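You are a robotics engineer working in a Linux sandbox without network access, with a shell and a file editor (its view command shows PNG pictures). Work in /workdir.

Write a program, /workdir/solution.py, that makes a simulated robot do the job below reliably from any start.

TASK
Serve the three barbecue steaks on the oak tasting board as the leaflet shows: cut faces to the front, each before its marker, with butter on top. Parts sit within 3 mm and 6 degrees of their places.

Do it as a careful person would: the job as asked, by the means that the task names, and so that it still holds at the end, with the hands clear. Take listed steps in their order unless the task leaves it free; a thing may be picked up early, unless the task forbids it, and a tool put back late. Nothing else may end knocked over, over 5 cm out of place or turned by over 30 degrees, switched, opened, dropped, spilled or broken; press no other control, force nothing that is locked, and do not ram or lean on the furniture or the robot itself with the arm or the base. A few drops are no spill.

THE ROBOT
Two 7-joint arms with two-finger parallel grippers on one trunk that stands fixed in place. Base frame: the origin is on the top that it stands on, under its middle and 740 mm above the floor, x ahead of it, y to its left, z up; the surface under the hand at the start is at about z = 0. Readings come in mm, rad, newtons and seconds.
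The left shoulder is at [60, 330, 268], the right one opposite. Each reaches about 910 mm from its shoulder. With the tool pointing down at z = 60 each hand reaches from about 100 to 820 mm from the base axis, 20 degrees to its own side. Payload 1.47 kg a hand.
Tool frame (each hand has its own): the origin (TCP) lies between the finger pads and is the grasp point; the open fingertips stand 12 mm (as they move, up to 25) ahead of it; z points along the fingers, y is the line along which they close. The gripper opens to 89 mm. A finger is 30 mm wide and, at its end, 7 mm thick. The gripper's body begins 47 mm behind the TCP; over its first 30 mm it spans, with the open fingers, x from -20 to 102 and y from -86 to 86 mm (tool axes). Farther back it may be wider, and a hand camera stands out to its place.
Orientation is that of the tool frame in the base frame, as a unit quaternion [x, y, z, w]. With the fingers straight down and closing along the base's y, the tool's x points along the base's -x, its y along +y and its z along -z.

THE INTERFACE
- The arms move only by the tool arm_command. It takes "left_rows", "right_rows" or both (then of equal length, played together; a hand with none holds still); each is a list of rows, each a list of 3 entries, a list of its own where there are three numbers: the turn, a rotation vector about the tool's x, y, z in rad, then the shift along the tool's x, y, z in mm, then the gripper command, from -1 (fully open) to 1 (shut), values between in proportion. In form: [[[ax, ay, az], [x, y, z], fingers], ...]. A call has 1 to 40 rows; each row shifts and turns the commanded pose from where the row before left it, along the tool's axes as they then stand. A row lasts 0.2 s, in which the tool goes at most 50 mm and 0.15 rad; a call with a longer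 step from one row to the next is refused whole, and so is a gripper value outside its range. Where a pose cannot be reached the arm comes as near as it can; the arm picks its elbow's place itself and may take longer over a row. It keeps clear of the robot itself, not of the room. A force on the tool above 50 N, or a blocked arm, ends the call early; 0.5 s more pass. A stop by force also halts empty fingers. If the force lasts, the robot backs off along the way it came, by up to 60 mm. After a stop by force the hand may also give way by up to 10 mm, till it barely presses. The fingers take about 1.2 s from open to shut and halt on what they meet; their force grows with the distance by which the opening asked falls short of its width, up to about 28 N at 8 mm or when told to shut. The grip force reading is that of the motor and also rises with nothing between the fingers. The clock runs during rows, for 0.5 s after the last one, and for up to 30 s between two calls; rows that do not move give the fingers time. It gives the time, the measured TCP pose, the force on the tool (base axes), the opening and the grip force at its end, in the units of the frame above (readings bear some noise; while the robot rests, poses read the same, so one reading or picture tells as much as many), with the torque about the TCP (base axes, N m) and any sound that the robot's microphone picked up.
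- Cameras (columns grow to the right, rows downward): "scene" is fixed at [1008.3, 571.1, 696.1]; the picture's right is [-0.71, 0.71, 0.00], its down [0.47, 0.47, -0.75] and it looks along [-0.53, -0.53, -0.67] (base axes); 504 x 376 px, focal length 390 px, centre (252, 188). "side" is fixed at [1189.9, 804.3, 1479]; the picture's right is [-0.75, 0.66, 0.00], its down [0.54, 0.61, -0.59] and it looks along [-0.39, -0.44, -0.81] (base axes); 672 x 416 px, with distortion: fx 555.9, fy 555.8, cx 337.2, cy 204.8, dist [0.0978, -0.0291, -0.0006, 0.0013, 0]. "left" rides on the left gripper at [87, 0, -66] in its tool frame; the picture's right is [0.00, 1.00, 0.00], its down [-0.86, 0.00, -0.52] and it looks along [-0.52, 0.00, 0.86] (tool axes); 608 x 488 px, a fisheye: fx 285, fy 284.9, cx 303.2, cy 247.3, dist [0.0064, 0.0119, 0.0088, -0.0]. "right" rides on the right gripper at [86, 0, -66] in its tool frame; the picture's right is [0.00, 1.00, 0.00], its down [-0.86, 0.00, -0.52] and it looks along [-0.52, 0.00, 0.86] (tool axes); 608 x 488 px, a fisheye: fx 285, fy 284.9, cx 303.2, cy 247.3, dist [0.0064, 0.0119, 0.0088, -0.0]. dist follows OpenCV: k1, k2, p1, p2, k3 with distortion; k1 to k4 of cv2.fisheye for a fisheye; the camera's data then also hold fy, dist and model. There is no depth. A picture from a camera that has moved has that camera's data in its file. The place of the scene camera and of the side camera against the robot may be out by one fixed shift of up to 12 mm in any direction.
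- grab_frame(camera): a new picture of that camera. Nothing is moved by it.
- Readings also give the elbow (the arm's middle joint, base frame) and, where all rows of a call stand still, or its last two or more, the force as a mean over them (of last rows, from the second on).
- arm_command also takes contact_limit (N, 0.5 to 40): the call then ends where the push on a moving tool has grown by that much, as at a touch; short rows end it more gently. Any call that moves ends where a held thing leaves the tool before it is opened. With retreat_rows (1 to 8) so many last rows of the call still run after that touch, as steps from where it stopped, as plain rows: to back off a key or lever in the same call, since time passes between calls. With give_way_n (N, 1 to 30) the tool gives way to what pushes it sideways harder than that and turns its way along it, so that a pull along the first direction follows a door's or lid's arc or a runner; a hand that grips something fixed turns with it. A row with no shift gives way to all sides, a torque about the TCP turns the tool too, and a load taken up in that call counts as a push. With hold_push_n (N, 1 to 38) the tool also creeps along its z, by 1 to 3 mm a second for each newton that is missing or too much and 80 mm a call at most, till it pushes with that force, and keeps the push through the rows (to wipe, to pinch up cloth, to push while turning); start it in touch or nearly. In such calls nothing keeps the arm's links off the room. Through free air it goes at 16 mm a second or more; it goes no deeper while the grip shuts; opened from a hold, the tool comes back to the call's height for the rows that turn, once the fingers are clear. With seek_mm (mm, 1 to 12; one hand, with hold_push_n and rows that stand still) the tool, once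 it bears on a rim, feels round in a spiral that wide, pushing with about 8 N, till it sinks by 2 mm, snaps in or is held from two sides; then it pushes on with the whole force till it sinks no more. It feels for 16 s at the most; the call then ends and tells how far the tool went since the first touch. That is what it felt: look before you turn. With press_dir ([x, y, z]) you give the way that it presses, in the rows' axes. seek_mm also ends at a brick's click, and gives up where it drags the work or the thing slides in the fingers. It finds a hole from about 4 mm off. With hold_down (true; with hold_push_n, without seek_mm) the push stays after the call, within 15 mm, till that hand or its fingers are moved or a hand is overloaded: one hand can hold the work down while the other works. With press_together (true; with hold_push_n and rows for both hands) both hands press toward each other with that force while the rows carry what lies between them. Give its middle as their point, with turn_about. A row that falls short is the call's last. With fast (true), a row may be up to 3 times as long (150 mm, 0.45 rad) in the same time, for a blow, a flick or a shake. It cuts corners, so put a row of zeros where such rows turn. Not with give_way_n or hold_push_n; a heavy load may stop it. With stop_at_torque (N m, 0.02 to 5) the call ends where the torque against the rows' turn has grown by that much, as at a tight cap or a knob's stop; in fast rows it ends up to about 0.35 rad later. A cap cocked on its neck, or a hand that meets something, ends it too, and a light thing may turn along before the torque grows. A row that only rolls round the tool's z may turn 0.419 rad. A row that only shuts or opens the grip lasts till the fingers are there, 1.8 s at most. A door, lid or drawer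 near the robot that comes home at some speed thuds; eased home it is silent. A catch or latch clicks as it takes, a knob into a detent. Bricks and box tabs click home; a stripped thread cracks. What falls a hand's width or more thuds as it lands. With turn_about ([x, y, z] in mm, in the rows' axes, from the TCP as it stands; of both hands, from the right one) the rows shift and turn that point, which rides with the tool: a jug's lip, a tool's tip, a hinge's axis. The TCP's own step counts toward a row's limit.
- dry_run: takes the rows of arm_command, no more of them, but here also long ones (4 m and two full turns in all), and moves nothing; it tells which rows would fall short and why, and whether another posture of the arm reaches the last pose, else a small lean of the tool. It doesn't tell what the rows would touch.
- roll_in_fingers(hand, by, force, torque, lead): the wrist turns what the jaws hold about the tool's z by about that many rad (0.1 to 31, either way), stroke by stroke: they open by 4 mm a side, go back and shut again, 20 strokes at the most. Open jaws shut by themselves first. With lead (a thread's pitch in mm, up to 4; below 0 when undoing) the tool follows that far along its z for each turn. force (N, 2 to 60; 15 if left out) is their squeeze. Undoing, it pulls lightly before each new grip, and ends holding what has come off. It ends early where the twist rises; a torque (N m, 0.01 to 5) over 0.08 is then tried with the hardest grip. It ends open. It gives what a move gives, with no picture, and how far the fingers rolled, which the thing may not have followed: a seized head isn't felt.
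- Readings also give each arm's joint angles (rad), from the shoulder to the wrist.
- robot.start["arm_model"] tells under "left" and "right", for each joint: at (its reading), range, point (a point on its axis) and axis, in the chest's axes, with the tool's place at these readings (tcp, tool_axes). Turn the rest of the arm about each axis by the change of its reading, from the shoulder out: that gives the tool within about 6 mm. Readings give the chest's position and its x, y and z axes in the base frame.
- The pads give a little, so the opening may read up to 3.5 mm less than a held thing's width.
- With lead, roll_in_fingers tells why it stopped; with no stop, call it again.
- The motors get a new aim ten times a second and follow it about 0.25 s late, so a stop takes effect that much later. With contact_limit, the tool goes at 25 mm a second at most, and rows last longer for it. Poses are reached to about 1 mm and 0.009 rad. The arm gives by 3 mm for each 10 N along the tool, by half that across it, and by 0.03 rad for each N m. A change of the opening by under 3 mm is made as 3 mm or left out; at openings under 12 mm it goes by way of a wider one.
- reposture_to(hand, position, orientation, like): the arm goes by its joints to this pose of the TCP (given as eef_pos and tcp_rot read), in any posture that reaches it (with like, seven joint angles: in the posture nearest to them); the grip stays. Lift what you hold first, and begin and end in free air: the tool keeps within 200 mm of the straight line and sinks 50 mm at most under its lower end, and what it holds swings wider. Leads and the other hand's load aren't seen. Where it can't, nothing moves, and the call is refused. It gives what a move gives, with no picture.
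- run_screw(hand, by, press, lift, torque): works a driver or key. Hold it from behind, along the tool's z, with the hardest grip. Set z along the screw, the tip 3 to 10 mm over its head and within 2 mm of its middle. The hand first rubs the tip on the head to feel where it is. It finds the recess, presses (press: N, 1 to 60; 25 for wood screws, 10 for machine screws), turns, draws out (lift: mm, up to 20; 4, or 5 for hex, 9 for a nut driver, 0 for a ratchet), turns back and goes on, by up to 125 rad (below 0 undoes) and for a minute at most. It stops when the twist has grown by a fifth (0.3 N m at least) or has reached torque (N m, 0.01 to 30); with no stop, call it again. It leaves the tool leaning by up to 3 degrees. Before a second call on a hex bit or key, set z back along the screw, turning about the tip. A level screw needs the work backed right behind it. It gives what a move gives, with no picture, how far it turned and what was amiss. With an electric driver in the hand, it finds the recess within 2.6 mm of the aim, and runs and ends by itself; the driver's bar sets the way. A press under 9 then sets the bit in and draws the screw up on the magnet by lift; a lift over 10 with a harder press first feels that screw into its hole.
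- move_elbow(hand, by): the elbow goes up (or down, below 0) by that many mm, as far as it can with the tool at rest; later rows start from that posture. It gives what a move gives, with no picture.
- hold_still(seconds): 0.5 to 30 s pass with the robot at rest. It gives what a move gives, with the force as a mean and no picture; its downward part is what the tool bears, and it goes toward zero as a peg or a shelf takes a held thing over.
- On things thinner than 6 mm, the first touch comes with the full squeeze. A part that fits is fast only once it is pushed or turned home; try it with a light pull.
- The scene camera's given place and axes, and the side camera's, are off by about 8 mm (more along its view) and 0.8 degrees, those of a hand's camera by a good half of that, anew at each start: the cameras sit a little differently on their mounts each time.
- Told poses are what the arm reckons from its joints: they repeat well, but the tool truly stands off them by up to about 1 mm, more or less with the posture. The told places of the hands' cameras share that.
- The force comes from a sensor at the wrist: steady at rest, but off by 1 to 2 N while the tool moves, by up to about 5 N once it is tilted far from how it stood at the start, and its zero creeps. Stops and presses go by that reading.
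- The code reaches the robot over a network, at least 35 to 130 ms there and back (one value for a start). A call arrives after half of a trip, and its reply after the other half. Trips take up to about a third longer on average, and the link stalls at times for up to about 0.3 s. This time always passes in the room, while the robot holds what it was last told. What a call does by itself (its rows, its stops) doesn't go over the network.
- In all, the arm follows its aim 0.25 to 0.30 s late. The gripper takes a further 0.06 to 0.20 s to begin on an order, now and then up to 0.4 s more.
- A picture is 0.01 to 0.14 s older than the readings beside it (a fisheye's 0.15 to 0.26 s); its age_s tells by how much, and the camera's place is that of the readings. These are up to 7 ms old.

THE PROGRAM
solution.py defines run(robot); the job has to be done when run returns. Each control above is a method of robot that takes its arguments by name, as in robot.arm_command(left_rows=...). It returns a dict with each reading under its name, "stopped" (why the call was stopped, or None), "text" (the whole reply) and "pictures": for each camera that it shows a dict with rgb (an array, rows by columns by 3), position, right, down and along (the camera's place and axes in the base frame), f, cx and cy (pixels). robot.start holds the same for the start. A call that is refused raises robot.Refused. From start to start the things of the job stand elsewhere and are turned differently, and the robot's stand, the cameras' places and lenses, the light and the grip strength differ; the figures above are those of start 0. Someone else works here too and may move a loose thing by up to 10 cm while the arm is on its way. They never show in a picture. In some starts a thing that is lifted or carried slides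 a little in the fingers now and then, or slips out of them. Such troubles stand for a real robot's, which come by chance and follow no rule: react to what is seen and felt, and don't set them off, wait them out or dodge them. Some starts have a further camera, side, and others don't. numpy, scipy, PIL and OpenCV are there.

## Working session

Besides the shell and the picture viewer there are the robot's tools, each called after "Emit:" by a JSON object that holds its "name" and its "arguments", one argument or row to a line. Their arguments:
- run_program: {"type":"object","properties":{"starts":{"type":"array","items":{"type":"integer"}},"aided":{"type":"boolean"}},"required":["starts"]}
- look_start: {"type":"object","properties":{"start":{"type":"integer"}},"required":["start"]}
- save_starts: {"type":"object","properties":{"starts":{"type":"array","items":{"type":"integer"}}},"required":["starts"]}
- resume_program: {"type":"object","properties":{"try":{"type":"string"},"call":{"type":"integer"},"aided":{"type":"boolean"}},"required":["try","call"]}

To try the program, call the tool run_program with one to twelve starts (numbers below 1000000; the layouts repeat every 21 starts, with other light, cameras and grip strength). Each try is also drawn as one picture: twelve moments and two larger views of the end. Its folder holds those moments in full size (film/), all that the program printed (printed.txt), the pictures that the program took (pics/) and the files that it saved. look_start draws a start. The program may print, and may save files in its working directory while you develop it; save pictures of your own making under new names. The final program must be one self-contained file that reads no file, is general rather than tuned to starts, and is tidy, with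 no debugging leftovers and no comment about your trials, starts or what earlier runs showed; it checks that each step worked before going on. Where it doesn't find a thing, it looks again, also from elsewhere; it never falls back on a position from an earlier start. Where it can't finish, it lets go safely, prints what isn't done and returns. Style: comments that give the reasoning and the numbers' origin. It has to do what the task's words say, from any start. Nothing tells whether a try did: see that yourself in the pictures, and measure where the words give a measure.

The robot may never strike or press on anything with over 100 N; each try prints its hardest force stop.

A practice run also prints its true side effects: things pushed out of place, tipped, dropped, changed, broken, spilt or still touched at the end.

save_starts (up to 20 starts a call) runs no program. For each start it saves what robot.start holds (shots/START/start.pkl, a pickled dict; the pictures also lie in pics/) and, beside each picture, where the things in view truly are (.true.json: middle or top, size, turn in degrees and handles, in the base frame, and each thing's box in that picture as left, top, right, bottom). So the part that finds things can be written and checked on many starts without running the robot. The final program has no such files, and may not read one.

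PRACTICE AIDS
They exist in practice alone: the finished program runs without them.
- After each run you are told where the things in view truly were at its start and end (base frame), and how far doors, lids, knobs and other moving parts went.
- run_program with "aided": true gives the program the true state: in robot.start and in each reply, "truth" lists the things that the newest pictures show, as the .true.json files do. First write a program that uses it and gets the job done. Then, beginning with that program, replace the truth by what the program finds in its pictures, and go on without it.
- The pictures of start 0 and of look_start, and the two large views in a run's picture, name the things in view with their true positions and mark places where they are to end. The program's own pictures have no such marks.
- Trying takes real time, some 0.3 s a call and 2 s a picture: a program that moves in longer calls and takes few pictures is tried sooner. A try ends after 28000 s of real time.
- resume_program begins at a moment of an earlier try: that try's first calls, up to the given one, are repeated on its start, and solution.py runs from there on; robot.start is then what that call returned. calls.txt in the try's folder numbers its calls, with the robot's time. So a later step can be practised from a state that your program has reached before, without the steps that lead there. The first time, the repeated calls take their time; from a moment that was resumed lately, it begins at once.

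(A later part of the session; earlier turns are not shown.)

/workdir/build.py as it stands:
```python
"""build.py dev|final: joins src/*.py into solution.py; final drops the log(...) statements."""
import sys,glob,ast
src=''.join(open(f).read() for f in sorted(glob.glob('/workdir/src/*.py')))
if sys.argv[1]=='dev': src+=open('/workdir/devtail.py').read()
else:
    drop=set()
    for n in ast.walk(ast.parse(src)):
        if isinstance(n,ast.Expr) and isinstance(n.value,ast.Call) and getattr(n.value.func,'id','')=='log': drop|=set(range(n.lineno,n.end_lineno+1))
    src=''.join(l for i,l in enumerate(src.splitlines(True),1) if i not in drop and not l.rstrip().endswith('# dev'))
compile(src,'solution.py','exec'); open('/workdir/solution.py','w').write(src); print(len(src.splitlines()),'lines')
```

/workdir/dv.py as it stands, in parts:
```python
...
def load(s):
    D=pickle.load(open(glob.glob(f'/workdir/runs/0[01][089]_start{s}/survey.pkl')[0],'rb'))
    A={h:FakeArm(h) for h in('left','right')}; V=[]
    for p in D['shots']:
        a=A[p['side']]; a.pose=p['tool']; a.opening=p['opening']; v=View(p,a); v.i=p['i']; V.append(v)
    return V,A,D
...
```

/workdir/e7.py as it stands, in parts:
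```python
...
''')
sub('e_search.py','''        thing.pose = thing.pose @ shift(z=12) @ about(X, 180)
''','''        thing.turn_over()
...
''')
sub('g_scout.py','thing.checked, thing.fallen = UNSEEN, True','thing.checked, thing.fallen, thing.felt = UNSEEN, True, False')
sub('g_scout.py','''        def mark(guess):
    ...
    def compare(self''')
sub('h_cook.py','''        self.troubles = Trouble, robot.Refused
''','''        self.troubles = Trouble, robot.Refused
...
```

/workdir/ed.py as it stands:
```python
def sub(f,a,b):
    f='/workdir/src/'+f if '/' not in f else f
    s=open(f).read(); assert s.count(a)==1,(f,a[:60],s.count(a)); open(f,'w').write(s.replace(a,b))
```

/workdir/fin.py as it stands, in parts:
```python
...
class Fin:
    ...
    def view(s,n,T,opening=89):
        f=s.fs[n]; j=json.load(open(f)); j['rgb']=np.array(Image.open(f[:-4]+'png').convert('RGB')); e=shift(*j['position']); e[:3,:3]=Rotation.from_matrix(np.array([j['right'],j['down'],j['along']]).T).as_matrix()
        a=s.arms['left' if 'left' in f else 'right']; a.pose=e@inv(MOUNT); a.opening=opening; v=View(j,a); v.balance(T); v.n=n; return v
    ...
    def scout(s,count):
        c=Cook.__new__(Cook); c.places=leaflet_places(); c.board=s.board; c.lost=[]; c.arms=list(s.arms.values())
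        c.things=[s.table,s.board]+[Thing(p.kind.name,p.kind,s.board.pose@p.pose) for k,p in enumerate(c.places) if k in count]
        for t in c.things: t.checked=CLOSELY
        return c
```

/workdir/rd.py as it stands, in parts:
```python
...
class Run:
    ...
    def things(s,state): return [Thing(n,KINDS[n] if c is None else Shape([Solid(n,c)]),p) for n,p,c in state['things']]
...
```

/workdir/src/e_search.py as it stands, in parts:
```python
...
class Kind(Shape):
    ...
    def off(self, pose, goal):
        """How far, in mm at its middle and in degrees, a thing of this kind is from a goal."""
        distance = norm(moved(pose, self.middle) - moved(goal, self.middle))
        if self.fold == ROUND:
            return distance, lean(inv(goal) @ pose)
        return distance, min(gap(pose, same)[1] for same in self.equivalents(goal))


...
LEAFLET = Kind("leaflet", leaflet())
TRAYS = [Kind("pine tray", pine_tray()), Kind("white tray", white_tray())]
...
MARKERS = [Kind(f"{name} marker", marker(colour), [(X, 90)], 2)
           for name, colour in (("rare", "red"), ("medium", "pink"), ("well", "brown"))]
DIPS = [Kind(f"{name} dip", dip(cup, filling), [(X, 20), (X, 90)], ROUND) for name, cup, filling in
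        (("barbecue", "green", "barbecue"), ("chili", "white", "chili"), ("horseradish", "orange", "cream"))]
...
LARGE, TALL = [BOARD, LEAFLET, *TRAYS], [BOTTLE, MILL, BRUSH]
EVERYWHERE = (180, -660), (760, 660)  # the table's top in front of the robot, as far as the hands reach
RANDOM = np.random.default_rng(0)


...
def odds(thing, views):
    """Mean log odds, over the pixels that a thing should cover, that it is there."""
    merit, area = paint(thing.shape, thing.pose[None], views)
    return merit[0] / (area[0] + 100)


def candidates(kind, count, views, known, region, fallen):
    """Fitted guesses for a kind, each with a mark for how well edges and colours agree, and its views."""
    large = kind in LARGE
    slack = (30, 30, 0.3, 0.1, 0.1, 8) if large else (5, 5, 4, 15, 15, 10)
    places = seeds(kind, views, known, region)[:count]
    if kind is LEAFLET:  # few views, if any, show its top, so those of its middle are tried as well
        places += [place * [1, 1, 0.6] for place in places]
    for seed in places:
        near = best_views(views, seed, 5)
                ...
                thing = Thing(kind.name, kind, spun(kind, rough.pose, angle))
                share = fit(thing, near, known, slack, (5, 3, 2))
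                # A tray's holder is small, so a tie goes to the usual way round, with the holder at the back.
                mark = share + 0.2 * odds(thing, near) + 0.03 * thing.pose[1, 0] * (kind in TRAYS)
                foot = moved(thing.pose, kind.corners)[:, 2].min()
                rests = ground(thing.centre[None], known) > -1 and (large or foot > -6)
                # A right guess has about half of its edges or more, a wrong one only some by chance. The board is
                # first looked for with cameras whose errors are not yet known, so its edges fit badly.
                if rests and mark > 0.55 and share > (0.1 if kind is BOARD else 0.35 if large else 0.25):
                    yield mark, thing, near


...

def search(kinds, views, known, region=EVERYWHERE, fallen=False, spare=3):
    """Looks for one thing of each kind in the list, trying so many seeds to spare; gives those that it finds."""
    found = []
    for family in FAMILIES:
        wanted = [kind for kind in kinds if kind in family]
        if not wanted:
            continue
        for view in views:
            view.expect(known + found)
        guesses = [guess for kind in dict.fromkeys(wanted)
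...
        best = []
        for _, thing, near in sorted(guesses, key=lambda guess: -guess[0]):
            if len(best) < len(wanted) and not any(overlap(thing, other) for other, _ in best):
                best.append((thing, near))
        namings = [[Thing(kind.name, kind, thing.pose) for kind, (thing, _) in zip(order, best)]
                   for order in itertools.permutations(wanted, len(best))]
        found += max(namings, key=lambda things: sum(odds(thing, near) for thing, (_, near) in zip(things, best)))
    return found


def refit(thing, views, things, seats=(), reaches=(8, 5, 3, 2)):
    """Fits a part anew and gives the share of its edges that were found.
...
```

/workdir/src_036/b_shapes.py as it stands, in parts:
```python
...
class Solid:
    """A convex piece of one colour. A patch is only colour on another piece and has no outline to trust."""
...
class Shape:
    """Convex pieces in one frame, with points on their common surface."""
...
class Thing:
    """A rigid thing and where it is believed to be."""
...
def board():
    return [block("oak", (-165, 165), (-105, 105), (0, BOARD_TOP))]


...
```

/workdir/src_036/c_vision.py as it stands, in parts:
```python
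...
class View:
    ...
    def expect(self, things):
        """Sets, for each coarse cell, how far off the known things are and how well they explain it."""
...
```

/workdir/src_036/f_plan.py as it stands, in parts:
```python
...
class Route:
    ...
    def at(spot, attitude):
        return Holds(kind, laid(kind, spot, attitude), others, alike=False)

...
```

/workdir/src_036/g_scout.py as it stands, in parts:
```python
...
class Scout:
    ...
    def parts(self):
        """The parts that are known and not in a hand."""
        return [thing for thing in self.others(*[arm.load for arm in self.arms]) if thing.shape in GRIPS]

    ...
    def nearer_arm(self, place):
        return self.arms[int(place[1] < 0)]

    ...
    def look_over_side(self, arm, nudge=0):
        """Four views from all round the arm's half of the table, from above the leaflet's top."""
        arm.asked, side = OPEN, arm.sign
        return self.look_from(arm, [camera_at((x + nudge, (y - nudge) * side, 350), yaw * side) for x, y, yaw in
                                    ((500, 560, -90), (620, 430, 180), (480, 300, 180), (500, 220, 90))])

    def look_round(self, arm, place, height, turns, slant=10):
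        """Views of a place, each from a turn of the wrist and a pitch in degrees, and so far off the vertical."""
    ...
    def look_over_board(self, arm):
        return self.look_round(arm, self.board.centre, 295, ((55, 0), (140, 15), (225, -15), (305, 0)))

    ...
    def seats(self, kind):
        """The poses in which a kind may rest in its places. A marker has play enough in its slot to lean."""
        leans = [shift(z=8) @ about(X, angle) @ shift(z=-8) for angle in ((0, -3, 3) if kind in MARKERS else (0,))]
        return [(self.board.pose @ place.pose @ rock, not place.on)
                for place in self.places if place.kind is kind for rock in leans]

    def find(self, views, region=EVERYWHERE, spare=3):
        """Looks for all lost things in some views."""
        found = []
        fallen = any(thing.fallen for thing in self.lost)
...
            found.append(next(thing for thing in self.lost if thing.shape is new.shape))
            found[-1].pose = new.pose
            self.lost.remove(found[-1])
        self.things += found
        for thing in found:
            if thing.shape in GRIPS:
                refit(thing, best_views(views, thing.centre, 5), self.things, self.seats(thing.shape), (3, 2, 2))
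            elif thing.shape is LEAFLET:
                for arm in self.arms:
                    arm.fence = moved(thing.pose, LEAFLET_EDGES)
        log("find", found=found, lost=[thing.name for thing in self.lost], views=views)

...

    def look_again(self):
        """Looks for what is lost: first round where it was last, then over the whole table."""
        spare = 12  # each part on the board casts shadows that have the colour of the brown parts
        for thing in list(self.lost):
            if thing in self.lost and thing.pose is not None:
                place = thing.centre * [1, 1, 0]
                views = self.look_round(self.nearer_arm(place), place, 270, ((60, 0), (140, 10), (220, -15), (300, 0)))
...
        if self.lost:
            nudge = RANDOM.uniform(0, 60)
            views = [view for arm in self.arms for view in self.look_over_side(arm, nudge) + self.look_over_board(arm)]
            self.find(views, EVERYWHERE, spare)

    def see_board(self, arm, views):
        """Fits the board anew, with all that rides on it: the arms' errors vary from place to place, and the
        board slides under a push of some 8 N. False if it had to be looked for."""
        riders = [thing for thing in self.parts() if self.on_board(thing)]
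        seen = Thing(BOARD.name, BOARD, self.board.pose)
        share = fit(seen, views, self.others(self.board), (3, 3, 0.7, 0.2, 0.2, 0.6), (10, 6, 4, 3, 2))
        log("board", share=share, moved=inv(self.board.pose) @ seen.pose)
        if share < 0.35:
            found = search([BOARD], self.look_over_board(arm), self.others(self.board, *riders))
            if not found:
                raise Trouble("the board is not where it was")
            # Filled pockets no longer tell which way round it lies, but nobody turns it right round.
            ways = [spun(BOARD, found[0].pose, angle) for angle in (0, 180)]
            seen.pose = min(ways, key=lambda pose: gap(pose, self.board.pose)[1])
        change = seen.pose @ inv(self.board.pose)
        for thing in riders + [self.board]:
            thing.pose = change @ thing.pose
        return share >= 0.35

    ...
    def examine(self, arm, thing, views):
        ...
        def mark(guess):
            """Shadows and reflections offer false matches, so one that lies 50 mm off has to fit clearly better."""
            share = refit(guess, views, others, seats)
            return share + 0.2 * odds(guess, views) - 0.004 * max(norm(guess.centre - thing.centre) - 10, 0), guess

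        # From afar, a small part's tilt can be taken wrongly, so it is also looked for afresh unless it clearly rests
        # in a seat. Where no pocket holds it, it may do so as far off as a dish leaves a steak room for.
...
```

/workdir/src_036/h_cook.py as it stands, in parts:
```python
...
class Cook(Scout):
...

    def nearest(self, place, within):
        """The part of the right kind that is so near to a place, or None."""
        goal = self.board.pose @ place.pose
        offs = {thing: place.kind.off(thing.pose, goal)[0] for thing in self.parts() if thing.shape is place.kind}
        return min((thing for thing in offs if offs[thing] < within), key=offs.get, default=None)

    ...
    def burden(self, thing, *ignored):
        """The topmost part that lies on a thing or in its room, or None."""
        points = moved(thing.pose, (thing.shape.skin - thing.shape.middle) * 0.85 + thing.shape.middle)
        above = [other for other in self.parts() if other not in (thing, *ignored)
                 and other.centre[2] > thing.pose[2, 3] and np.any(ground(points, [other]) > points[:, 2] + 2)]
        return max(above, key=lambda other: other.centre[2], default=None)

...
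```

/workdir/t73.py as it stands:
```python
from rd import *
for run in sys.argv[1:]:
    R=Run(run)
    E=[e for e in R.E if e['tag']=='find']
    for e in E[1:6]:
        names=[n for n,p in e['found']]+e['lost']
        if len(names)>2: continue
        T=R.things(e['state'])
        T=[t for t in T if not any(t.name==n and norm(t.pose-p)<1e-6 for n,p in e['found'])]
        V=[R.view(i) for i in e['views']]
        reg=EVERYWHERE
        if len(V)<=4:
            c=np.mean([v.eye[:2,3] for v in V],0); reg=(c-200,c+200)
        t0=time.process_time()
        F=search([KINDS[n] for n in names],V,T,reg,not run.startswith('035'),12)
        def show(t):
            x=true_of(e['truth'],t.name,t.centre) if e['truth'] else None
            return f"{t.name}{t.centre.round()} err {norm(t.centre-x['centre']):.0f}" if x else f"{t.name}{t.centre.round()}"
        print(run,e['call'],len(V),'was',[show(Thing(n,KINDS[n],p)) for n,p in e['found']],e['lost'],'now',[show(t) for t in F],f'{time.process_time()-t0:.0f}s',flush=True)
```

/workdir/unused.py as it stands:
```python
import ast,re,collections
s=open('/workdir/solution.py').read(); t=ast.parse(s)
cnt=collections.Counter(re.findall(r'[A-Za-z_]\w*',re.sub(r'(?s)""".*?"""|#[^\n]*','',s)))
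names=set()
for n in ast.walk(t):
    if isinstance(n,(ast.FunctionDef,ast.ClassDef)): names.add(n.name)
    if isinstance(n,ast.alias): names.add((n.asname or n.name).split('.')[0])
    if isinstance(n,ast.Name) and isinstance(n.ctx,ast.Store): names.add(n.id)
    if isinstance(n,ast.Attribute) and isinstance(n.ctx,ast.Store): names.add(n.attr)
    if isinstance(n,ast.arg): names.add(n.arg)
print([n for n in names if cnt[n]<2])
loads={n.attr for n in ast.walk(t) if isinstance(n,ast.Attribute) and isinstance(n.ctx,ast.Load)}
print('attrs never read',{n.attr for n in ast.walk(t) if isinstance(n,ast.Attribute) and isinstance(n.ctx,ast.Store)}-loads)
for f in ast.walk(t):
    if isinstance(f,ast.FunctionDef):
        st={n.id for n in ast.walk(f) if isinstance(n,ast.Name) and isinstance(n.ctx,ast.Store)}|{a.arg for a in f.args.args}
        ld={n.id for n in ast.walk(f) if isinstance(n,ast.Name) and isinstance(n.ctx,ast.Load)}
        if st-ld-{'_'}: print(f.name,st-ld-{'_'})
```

```bash
cd /workdir && export OMP_NUM_THREADS=1 OPENBLAS_NUM_THREADS=1 && python - <<'E'
from ed import sub
sub('e_search.py','''def candidates(kind, count, views, known, region, fallen):''','''def candidates(kind, count, views, known, region, fallen, least):''')
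sub('e_search.py','''0.35 if large else 0.25):''','''0.35 if large else least):''')
sub('e_search.py','''def search(kinds, views, known, region=EVERYWHERE, fallen=False, spare=3):
    """Looks for one thing of each kind in the list, trying so many seeds to spare; gives those that it finds."""''','''def search(kinds, views, known, region=EVERYWHERE, fallen=False, spare=3, least=DOUBTFUL):
    """Looks for one thing of each kind in the list; gives those that it finds.

    It tries so many seeds to spare, and a part has to show at least that share of its edges.
    """''')
sub('e_search.py','''known + found, region, fallen)]''','''known + found, region, fallen, least)]''')
sub('e_search.py','''RANDOM = np.random.default_rng(0)
''','''# Shares of a part's edges. A shadow in a gap between dishes has a brown part's colour and up to 0.4 of its edges.
DOUBTFUL, CLEAR = 0.25, 0.45
RANDOM = np.random.default_rng(0)
''')
sub('g_scout.py','''    def find(self, views, region=EVERYWHERE, spare=3):''','''    def find(self, views, region=EVERYWHERE, **effort):''')
sub('g_scout.py','''self.things, region, fallen, spare):''','''self.things, region, fallen, **effort):''')
s=open('src/g_scout.py').read(); a=s.index('    def look_again(self):'); b=s.index('    def see_board(')
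open('src/g_scout.py','w').write(s[:a]+'''    def look_again(self):
        """Looks for what is lost: first round where it was last, then over the whole table. A doubtful match is
        taken only if no look gives a clear one."""
        looks, spare = [], 12  # each part on the board casts shadows that have the colour of the brown parts
        for thing in list(self.lost):
            if thing in self.lost and thing.pose is not None:
                place = thing.centre * [1, 1, 0]
                views = self.look_round(self.nearer_arm(place), place, 270, ((60, 0), (140, 10), (220, -15), (300, 0)))
                looks.append((views, (place[:2] - 200, place[:2] + 200)))
                self.find(*looks[-1], spare=spare, least=CLEAR)
        if self.lost:
            nudge = RANDOM.uniform(0, 60)
            views = [view for arm in self.arms for view in self.look_over_side(arm, nudge) + self.look_over_board(arm)]
            looks.append((views, EVERYWHERE))
            self.find(*looks[-1], spare=spare, least=CLEAR)
        for look in looks:
            self.find(*look, spare=spare)

'''+s[b:])
E
cat > t83.py <<'E'
from fin import *
F=Fin('038_start370',(535,-3,94))
K=[Thing(n,KINDS[n] if c is None else Shape([Solid(n,c)]),p) for n,p,c in pickle.load(open('v/k370.pkl','rb'))]
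c=F.scout(range(11)); c.things=K[:3]+[t for t in K[3:] if t.shape in [LEAFLET,*TRAYS,*TALL,*DIPS]]+c.things[2:]; c.board=c.things[1]
T=c.things; k=MARKERS[2]; P=[]
for ks,ctr in (((106,107,108),(300,110)),((115,116,117,118),(455,115))):
    V=[F.view(F.ns[i],T) for i in ks]
    for v in V: v.expect(T)
    ctr=np.array(ctr)
    for rep in range(3):
        C=sorted(candidates(k,13,V,T,(ctr-200,ctr+200),True,.25),key=lambda g:-g[0]); P+=[t.pose for m,t,n in C[:2]]
        print(ks[0],[(round(float(m),2),round(float(m-.2*odds(t,n)),2)) for m,t,n in C[:4]],'max share',max(round(float(m-.2*odds(t,n)),2) for m,t,n in C),flush=True)
for ks in ((123,124,125),(126,127,128),(129,130,131)):
    V=[F.view(F.ns[i],T) for i in ks]
    for v in V: v.expect(T)
    o=[]
    for p in P:
        g=Thing(k.name,k,p); sh=refit(g,V,T,c.seats(k)); o.append((round(float(sh),2),round(float(odds(g,V)),1)))
    print('round',o)
E
time python t83.py
```

```text
106 [(0.75, 0.41), (0.7, 0.3), (0.65, 0.26), (0.62, 0.29)] max share 0.41
106 [(0.69, 0.27), (0.69, 0.28), (0.66, 0.28), (0.66, 0.25)] max share 0.33
106 [(0.69, 0.25), (0.64, 0.26), (0.62, 0.34), (0.61, 0.32)] max share 0.38
115 [(0.68, 0.29), (0.68, 0.36), (0.68, 0.25), (0.66, 0.28)] max share 0.36
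115 [(0.72, 0.4), (0.66, 0.3), (0.65, 0.32), (0.64, 0.34)] max share 0.4
115 [(0.7, 0.29), (0.68, 0.3), (0.67, 0.25), (0.65, 0.34)] max share 0.34
round [(0.16, 0.6), (0.14, -0.1), (0.12, 0.0), (0.08, -0.4), (0.11, 0.6), (0.11, -0.1), (0.09, 0.4), (0.22, 0.4), (0.21, 0.4), (0.11, -0.6), (0.16, 0.9), (0.13, 0.6)]
round [(0.14, 0.4), (0.15, -0.5), (0.12, -0.3), (0.13, -0.6), (0.11, 0.3), (0.19, -0.2), (0.12, 0.3), (0.14, 0.1), (0.15, -0.0), (0.13, 0.1), (0.09, 0.9), (0.13, 0.3)]
round [(0.04, -0.4), (0.13, -0.7), (0.13, -0.8), (0.13, -1.1), (0.13, -0.6), (0.12, -0.8), (0.12, -0.8), (0.06, -0.3), (0.07, -0.3), (0.08, -0.6), (0.02, -0.1), (0.14, -0.6)]
real	0m29.325s
user	0m29.084s
sys	0m0.172s
```

```bash
cd /workdir && export OMP_NUM_THREADS=1 OPENBLAS_NUM_THREADS=1 && python - <<'E'
from ed import sub
sub('g_scout.py','''            share = refit(guess, views, others, seats)
            return share''','''            share = refit(guess, views, others, seats)
            if share < DOUBTFUL and kind not in TALL:  # the tall parts are partly out of a close view
                return 0, guess
            return share''')
sub('h_cook.py','''        """The topmost part that lies on a thing or in its room, or None."""
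''','''        """The topmost part that lies on a thing or in its room, or None."""
        if not any(thing.shape is place.kind and self.at(thing, place) < 15 for place in self.places):
            ignored += tuple(map(self.served, self.places))  # what sits in its place cannot be lying on a stray
''')
sub('h_cook.py','''    def nearest(self, place, within):
        """The part of the right kind that is so near to a place, or None."""
        goal = self.board.pose @ place.pose
        offs = {thing: place.kind.off(thing.pose, goal)[0] for thing in self.parts() if thing.shape is place.kind}
''','''    def at(self, thing, place):
        """How many mm a part is from a place."""
        return place.kind.off(thing.pose, self.board.pose @ place.pose)[0]

    def nearest(self, place, within):
        """The part of the right kind that is so near to a place, or None."""
        offs = {thing: self.at(thing, place) for thing in self.parts() if thing.shape is place.kind}
''')
E
sed -i 's/self\.at(/self.distance(/; s/def at(self, thing, place)/def distance(self, thing, place)/' src/h_cook.py && grep -n "distance(" src/h_cook.py && sed -i "s/not run.startswith('035'),12)/not run.startswith('035'),12,CLEAR)/" t73.py && time timeout 560 python t73.py 035_start347 021_start220 021_start221 022_start223 022_start224 023_start226 023_start229 024_start31 024_start38 025_start56 025_start60 026_start45 027_start33 027_start35 030_start320 | cut -c1-170
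```

```text
36:    def distance(self, thing, place):
42:        offs = {thing: self.distance(thing, place) for thing in self.parts() if thing.shape is place.kind}
55:        if not any(thing.shape is place.kind and self.distance(thing, place) < 15 for place in self.places):
035_start347 124 16 was [] ['well marker'] now ['well marker[ 433. -318.   44.] err 1'] 3s
035_start347 425 16 was [] ['well marker'] now ['well marker[ 433. -318.   44.] err 1'] 3s
035_start347 507 16 was ['well marker[505.  -6.  21.] err 321'] [] now ['well marker[ 433. -319.   44.] err 1'] 3s
021_start220 101 4 was ['dish[ 517. -136.   31.] err 1'] [] now ['dish[ 517. -136.   31.] err 1'] 2s
021_start220 194 4 was ['dish[ 529. -572.    9.] err 0'] [] now ['dish[ 529. -572.   11.] err 2'] 2s
021_start220 347 4 was ['rare steak[530.  37.  42.] err 1'] [] now ['rare steak[530.  37.  42.] err 1'] 11s
021_start220 409 4 was ['medium steak[545. -41.  43.] err 2'] [] now ['medium steak[545. -41.  43.] err 2'] 12s
021_start221 106 4 was ['dish[ 473. -134.   31.] err 0'] [] now ['dish[ 473. -134.   31.] err 0'] 2s
021_start221 296 4 was ['rare steak[491. -46.  35.] err 2'] [] now ['rare steak[491. -46.  36.] err 2'] 7s
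021_start221 420 4 was ['medium steak[502.  95.  36.] err 1'] [] now ['medium steak[502.  96.  36.] err 1'] 8s
021_start221 504 4 was ['well steak[517. 136.  37.] err 0'] [] now ['well steak[517. 136.  37.] err 1'] 19s
021_start221 582 4 was ['butter[472.  -2.  34.] err 1'] [] now ['butter[472.  -1.  34.] err 1'] 1s
022_start223 129 16 was ['white tray[530. 320.  18.]'] [] now ['white tray[530. 320.  18.]'] 4s
022_start223 263 4 was ['rare steak[ 528. -131.   40.] err 1'] [] now ['rare steak[ 528. -131.   40.] err 1'] 14s
022_start223 422 4 was ['medium steak[523.  98.  37.] err 0'] [] now ['medium steak[524.  98.  37.] err 1'] 12s
022_start223 530 4 was ['well steak[525.  33.  34.] err 1'] [] now ['well steak[525.  33.  36.] err 2'] 22s
022_start224 192 4 was ['rare steak[499. -81.  35.] err 1'] [] now ['rare steak[499. -81.  37.] err 3'] 7s
022_start224 265 4 was ['medium steak[489. 167.  38.] err 1'] [] now ['medium steak[489. 167.  38.] err 1'] 8s
022_start224 346 4 was [] ['well steak'] now [] 33s
022_start224 400 16 was ['well steak[512. 179.  37.] err 1'] [] now ['well steak[512. 179.  37.] err 1'] 43s
023_start226 336 4 was ['butter[408.   1.  34.] err 0'] [] now ['butter[408.   1.  34.] err 0'] 1s
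023_start226 395 4 was ['butter[544. -29.  26.] err 1'] [] now ['butter[544. -29.  26.] err 1'] 2s
023_start226 580 4 was ['rare marker[ 410. -177.   38.] err 0'] [] now ['rare marker[ 410. -177.   38.] err 0'] 3s
023_start226 782 4 was [] ['butter'] now [] 0s
023_start226 837 16 was ['butter[578. 211.  45.] err 1'] [] now ['butter[578. 211.  45.] err 1'] 4s
023_start229 202 4 was ['rare steak[475. 302.  23.] err 1'] [] now ['rare steak[475. 302.  24.] err 0'] 3s
023_start229 354 4 was ['butter[ 492. -104.   34.] err 1'] [] now ['butter[ 492. -104.   34.] err 1'] 1s
023_start229 416 4 was ['butter[430.  47.  34.] err 1'] [] now ['butter[430.  47.  34.] err 1'] 2s
023_start229 594 4 was ['rare marker[ 441. -190.   17.] err 0'] [] now ['rare marker[ 441. -190.   17.] err 0'] 2s
023_start229 656 4 was ['medium marker[ 398. -113.   24.] err 1'] [] now ['medium marker[ 398. -113.   24.] err 1'] 4s
024_start31 107 4 was ['rare marker[ 503. -121.   22.] err 1'] [] now ['rare marker[ 503. -121.   22.] err 1'] 1s
024_start31 350 4 was ['well marker[416. -35.  14.] err 0'] [] now [] 7s
024_start31 430 4 was ['well marker[416. -36.  15.] err 1'] [] now ['well marker[416. -36.  15.] err 1'] 4s
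024_start38 100 4 was ['rare marker[ 412. -187.    9.] err 1'] [] now ['rare marker[ 412. -187.    9.] err 1'] 2s
024_start38 307 4 was ['well marker[394.  12.   3.] err 2'] [] now ['well marker[394.  12.   3.] err 2'] 10s
024_start38 360 4 was ['well marker[363.  52.   2.] err 0'] [] now ['well marker[363.  52.   2.] err 0'] 2s
025_start56 763 3 was ['mill[182. 419.  20.]'] [] now ['mill[182. 419.  21.]'] 3s
025_start56 855 3 was ['mill[211. 502.  20.]'] [] now ['mill[211. 500.  22.]'] 2s
025_start56 1241 3 was ['mill[208. 509.  22.]'] [] now [] 3s
025_start56 1405 3 was ['mill[208. 497.  20.]'] [] now ['mill[207. 496.  20.]'] 5s
025_start56 1772 3 was ['mill[220. 452.  20.]'] [] now ['mill[218. 451.  19.]'] 5s
025_start60 355 4 was ['butter[706. 310.   6.] err 1'] [] now ['butter[706. 311.   6.] err 1'] 1s
025_start60 437 4 was ['rare marker[ 415. -245.   44.] err 1'] [] now ['rare marker[ 415. -245.   44.] err 1'] 2s
025_start60 672 4 was ['chili dip[ 659. -137.   17.] err 2'] [] now ['chili dip[ 659. -137.   19.] err 3'] 11s
026_start45 112 4 was ['barbecue dip[ 638. -182.   23.] err 2'] [] now ['barbecue dip[ 638. -182.   23.] err 2'] 3s
026_start45 267 4 was ['bottle[445. 205.  73.]'] [] now ['bottle[445. 205.  76.]'] 2s
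026_start45 357 4 was ['mill[720. 226.  22.]'] [] now [] 3s
026_start45 469 4 was ['brush[420. 297.  18.]'] [] now ['brush[419. 297.  18.]'] 5s
027_start33 560 4 was ['horseradish dip[ 601. -473.   16.] err 0'] [] now ['horseradish dip[ 601. -473.   16.] err 1'] 4s
027_start33 678 4 was ['mill[354. 406.  55.]'] [] now ['mill[354. 406.  55.]'] 2s
027_start35 162 4 was ['dish[ 471. -130.   29.] err 1'] [] now ['dish[ 471. -130.   30.] err 1'] 2s
027_start35 726 4 was ['mill[532. 350.  28.]'] [] now ['mill[533. 349.  29.]'] 4s
030_start320 197 4 was ['rare steak[552. 211.  23.] err 1'] [] now ['rare steak[552. 210.  22.] err 2'] 11s
030_start320 463 4 was ['rare steak[495. 185.  23.] err 1'] [] now ['rare steak[495. 185.  23.] err 1'] 9s
real	5m51.906s
user	5m49.925s
sys	0m1.026s
```

```bash
cd /workdir && export OMP_NUM_THREADS=1 OPENBLAS_NUM_THREADS=1 && ls drop.json 2>&1; python build.py final && awk 'length>120' solution.py; python unused.py; diff v/solution_036.txt solution.py; cp -r src src_040; cp solution.py v/solution_040.txt
```

```text
ls: cannot access 'drop.json': No such file or directory
2130 lines
['run']
attrs never read {'weight', 'found'}
945a946,947
> # Shares of a part's edges. A shadow in a gap between dishes has a brown part's colour and up to 0.4 of its edges.
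> DOUBTFUL, CLEAR = 0.25, 0.45
1049c1051
< def candidates(kind, count, views, known, region, fallen):
---
> def candidates(kind, count, views, known, region, fallen, least):
1053c1055,1058
<     for seed in seeds(kind, views, known, region)[:count]:
---
>     places = seeds(kind, views, known, region)[:count]
>     if kind is LEAFLET:  # few views, if any, show its top, so those of its middle are tried as well
>         places += [place * [1, 1, 0.6] for place in places]
>     for seed in places:
1075c1080
<                 if rests and mark > 0.55 and share > (0.1 if kind is BOARD else 0.35 if large else 0.25):
---
>                 if rests and mark > 0.55 and share > (0.1 if kind is BOARD else 0.35 if large else least):
1084,1085c1089,1093
< def search(kinds, views, known, region=EVERYWHERE, fallen=False, spare=3):
<     """Looks for one thing of each kind in the list, trying so many seeds to spare; gives those that it finds."""
---
> def search(kinds, views, known, region=EVERYWHERE, fallen=False, spare=3, least=DOUBTFUL):
>     """Looks for one thing of each kind in the list; gives those that it finds.
> 
>     It tries so many seeds to spare, and a part has to show at least that share of its edges.
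>     """
1094c1102
<                    for guess in candidates(kind, len(wanted) + spare, views, known + found, region, fallen)]
---
>                    for guess in candidates(kind, len(wanted) + spare, views, known + found, region, fallen, least)]
1583c1591
<     def find(self, views, region=EVERYWHERE, spare=3):
---
>     def find(self, views, region=EVERYWHERE, **effort):
1587c1595
<         for new in search([thing.shape for thing in self.lost], views, self.things, region, fallen, spare):
---
>         for new in search([thing.shape for thing in self.lost], views, self.things, region, fallen, **effort):
1606,1607c1614,1616
<         """Looks for what is lost: first round where it was last, then over the whole table."""
<         spare = 12  # each part on the board casts shadows that have the colour of the brown parts
---
>         """Looks for what is lost: first round where it was last, then over the whole table. A doubtful match is
>         taken only if no look gives a clear one."""
>         looks, spare = [], 12  # each part on the board casts shadows that have the colour of the brown parts
1612c1621,1622
<                 self.find(views, (place[:2] - 200, place[:2] + 200), spare)
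---
>                 looks.append((views, (place[:2] - 200, place[:2] + 200)))
>                 self.find(*looks[-1], spare=spare, least=CLEAR)
1616c1626,1629
<             self.find(views, EVERYWHERE, spare)
---
>             looks.append((views, EVERYWHERE))
>             self.find(*looks[-1], spare=spare, least=CLEAR)
>         for look in looks:
>             self.find(*look, spare=spare)
1656a1670,1671
>             if share < DOUBTFUL and kind not in TALL:  # the tall parts are partly out of a close view
>                 return 0, guess
1747a1763,1766
>     def distance(self, thing, place):
>         """How many mm a part is from a place."""
>         return place.kind.off(thing.pose, self.board.pose @ place.pose)[0]
> 
1750,1751c1769
<         goal = self.board.pose @ place.pose
<         offs = {thing: place.kind.off(thing.pose, goal)[0] for thing in self.parts() if thing.shape is place.kind}
---
>         offs = {thing: self.distance(thing, place) for thing in self.parts() if thing.shape is place.kind}
1763a1782,1783
>         if not any(thing.shape is place.kind and self.distance(thing, place) < 15 for place in self.places):
>             ignored += tuple(map(self.served, self.places))  # what sits in its place cannot be lying on a stray
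```

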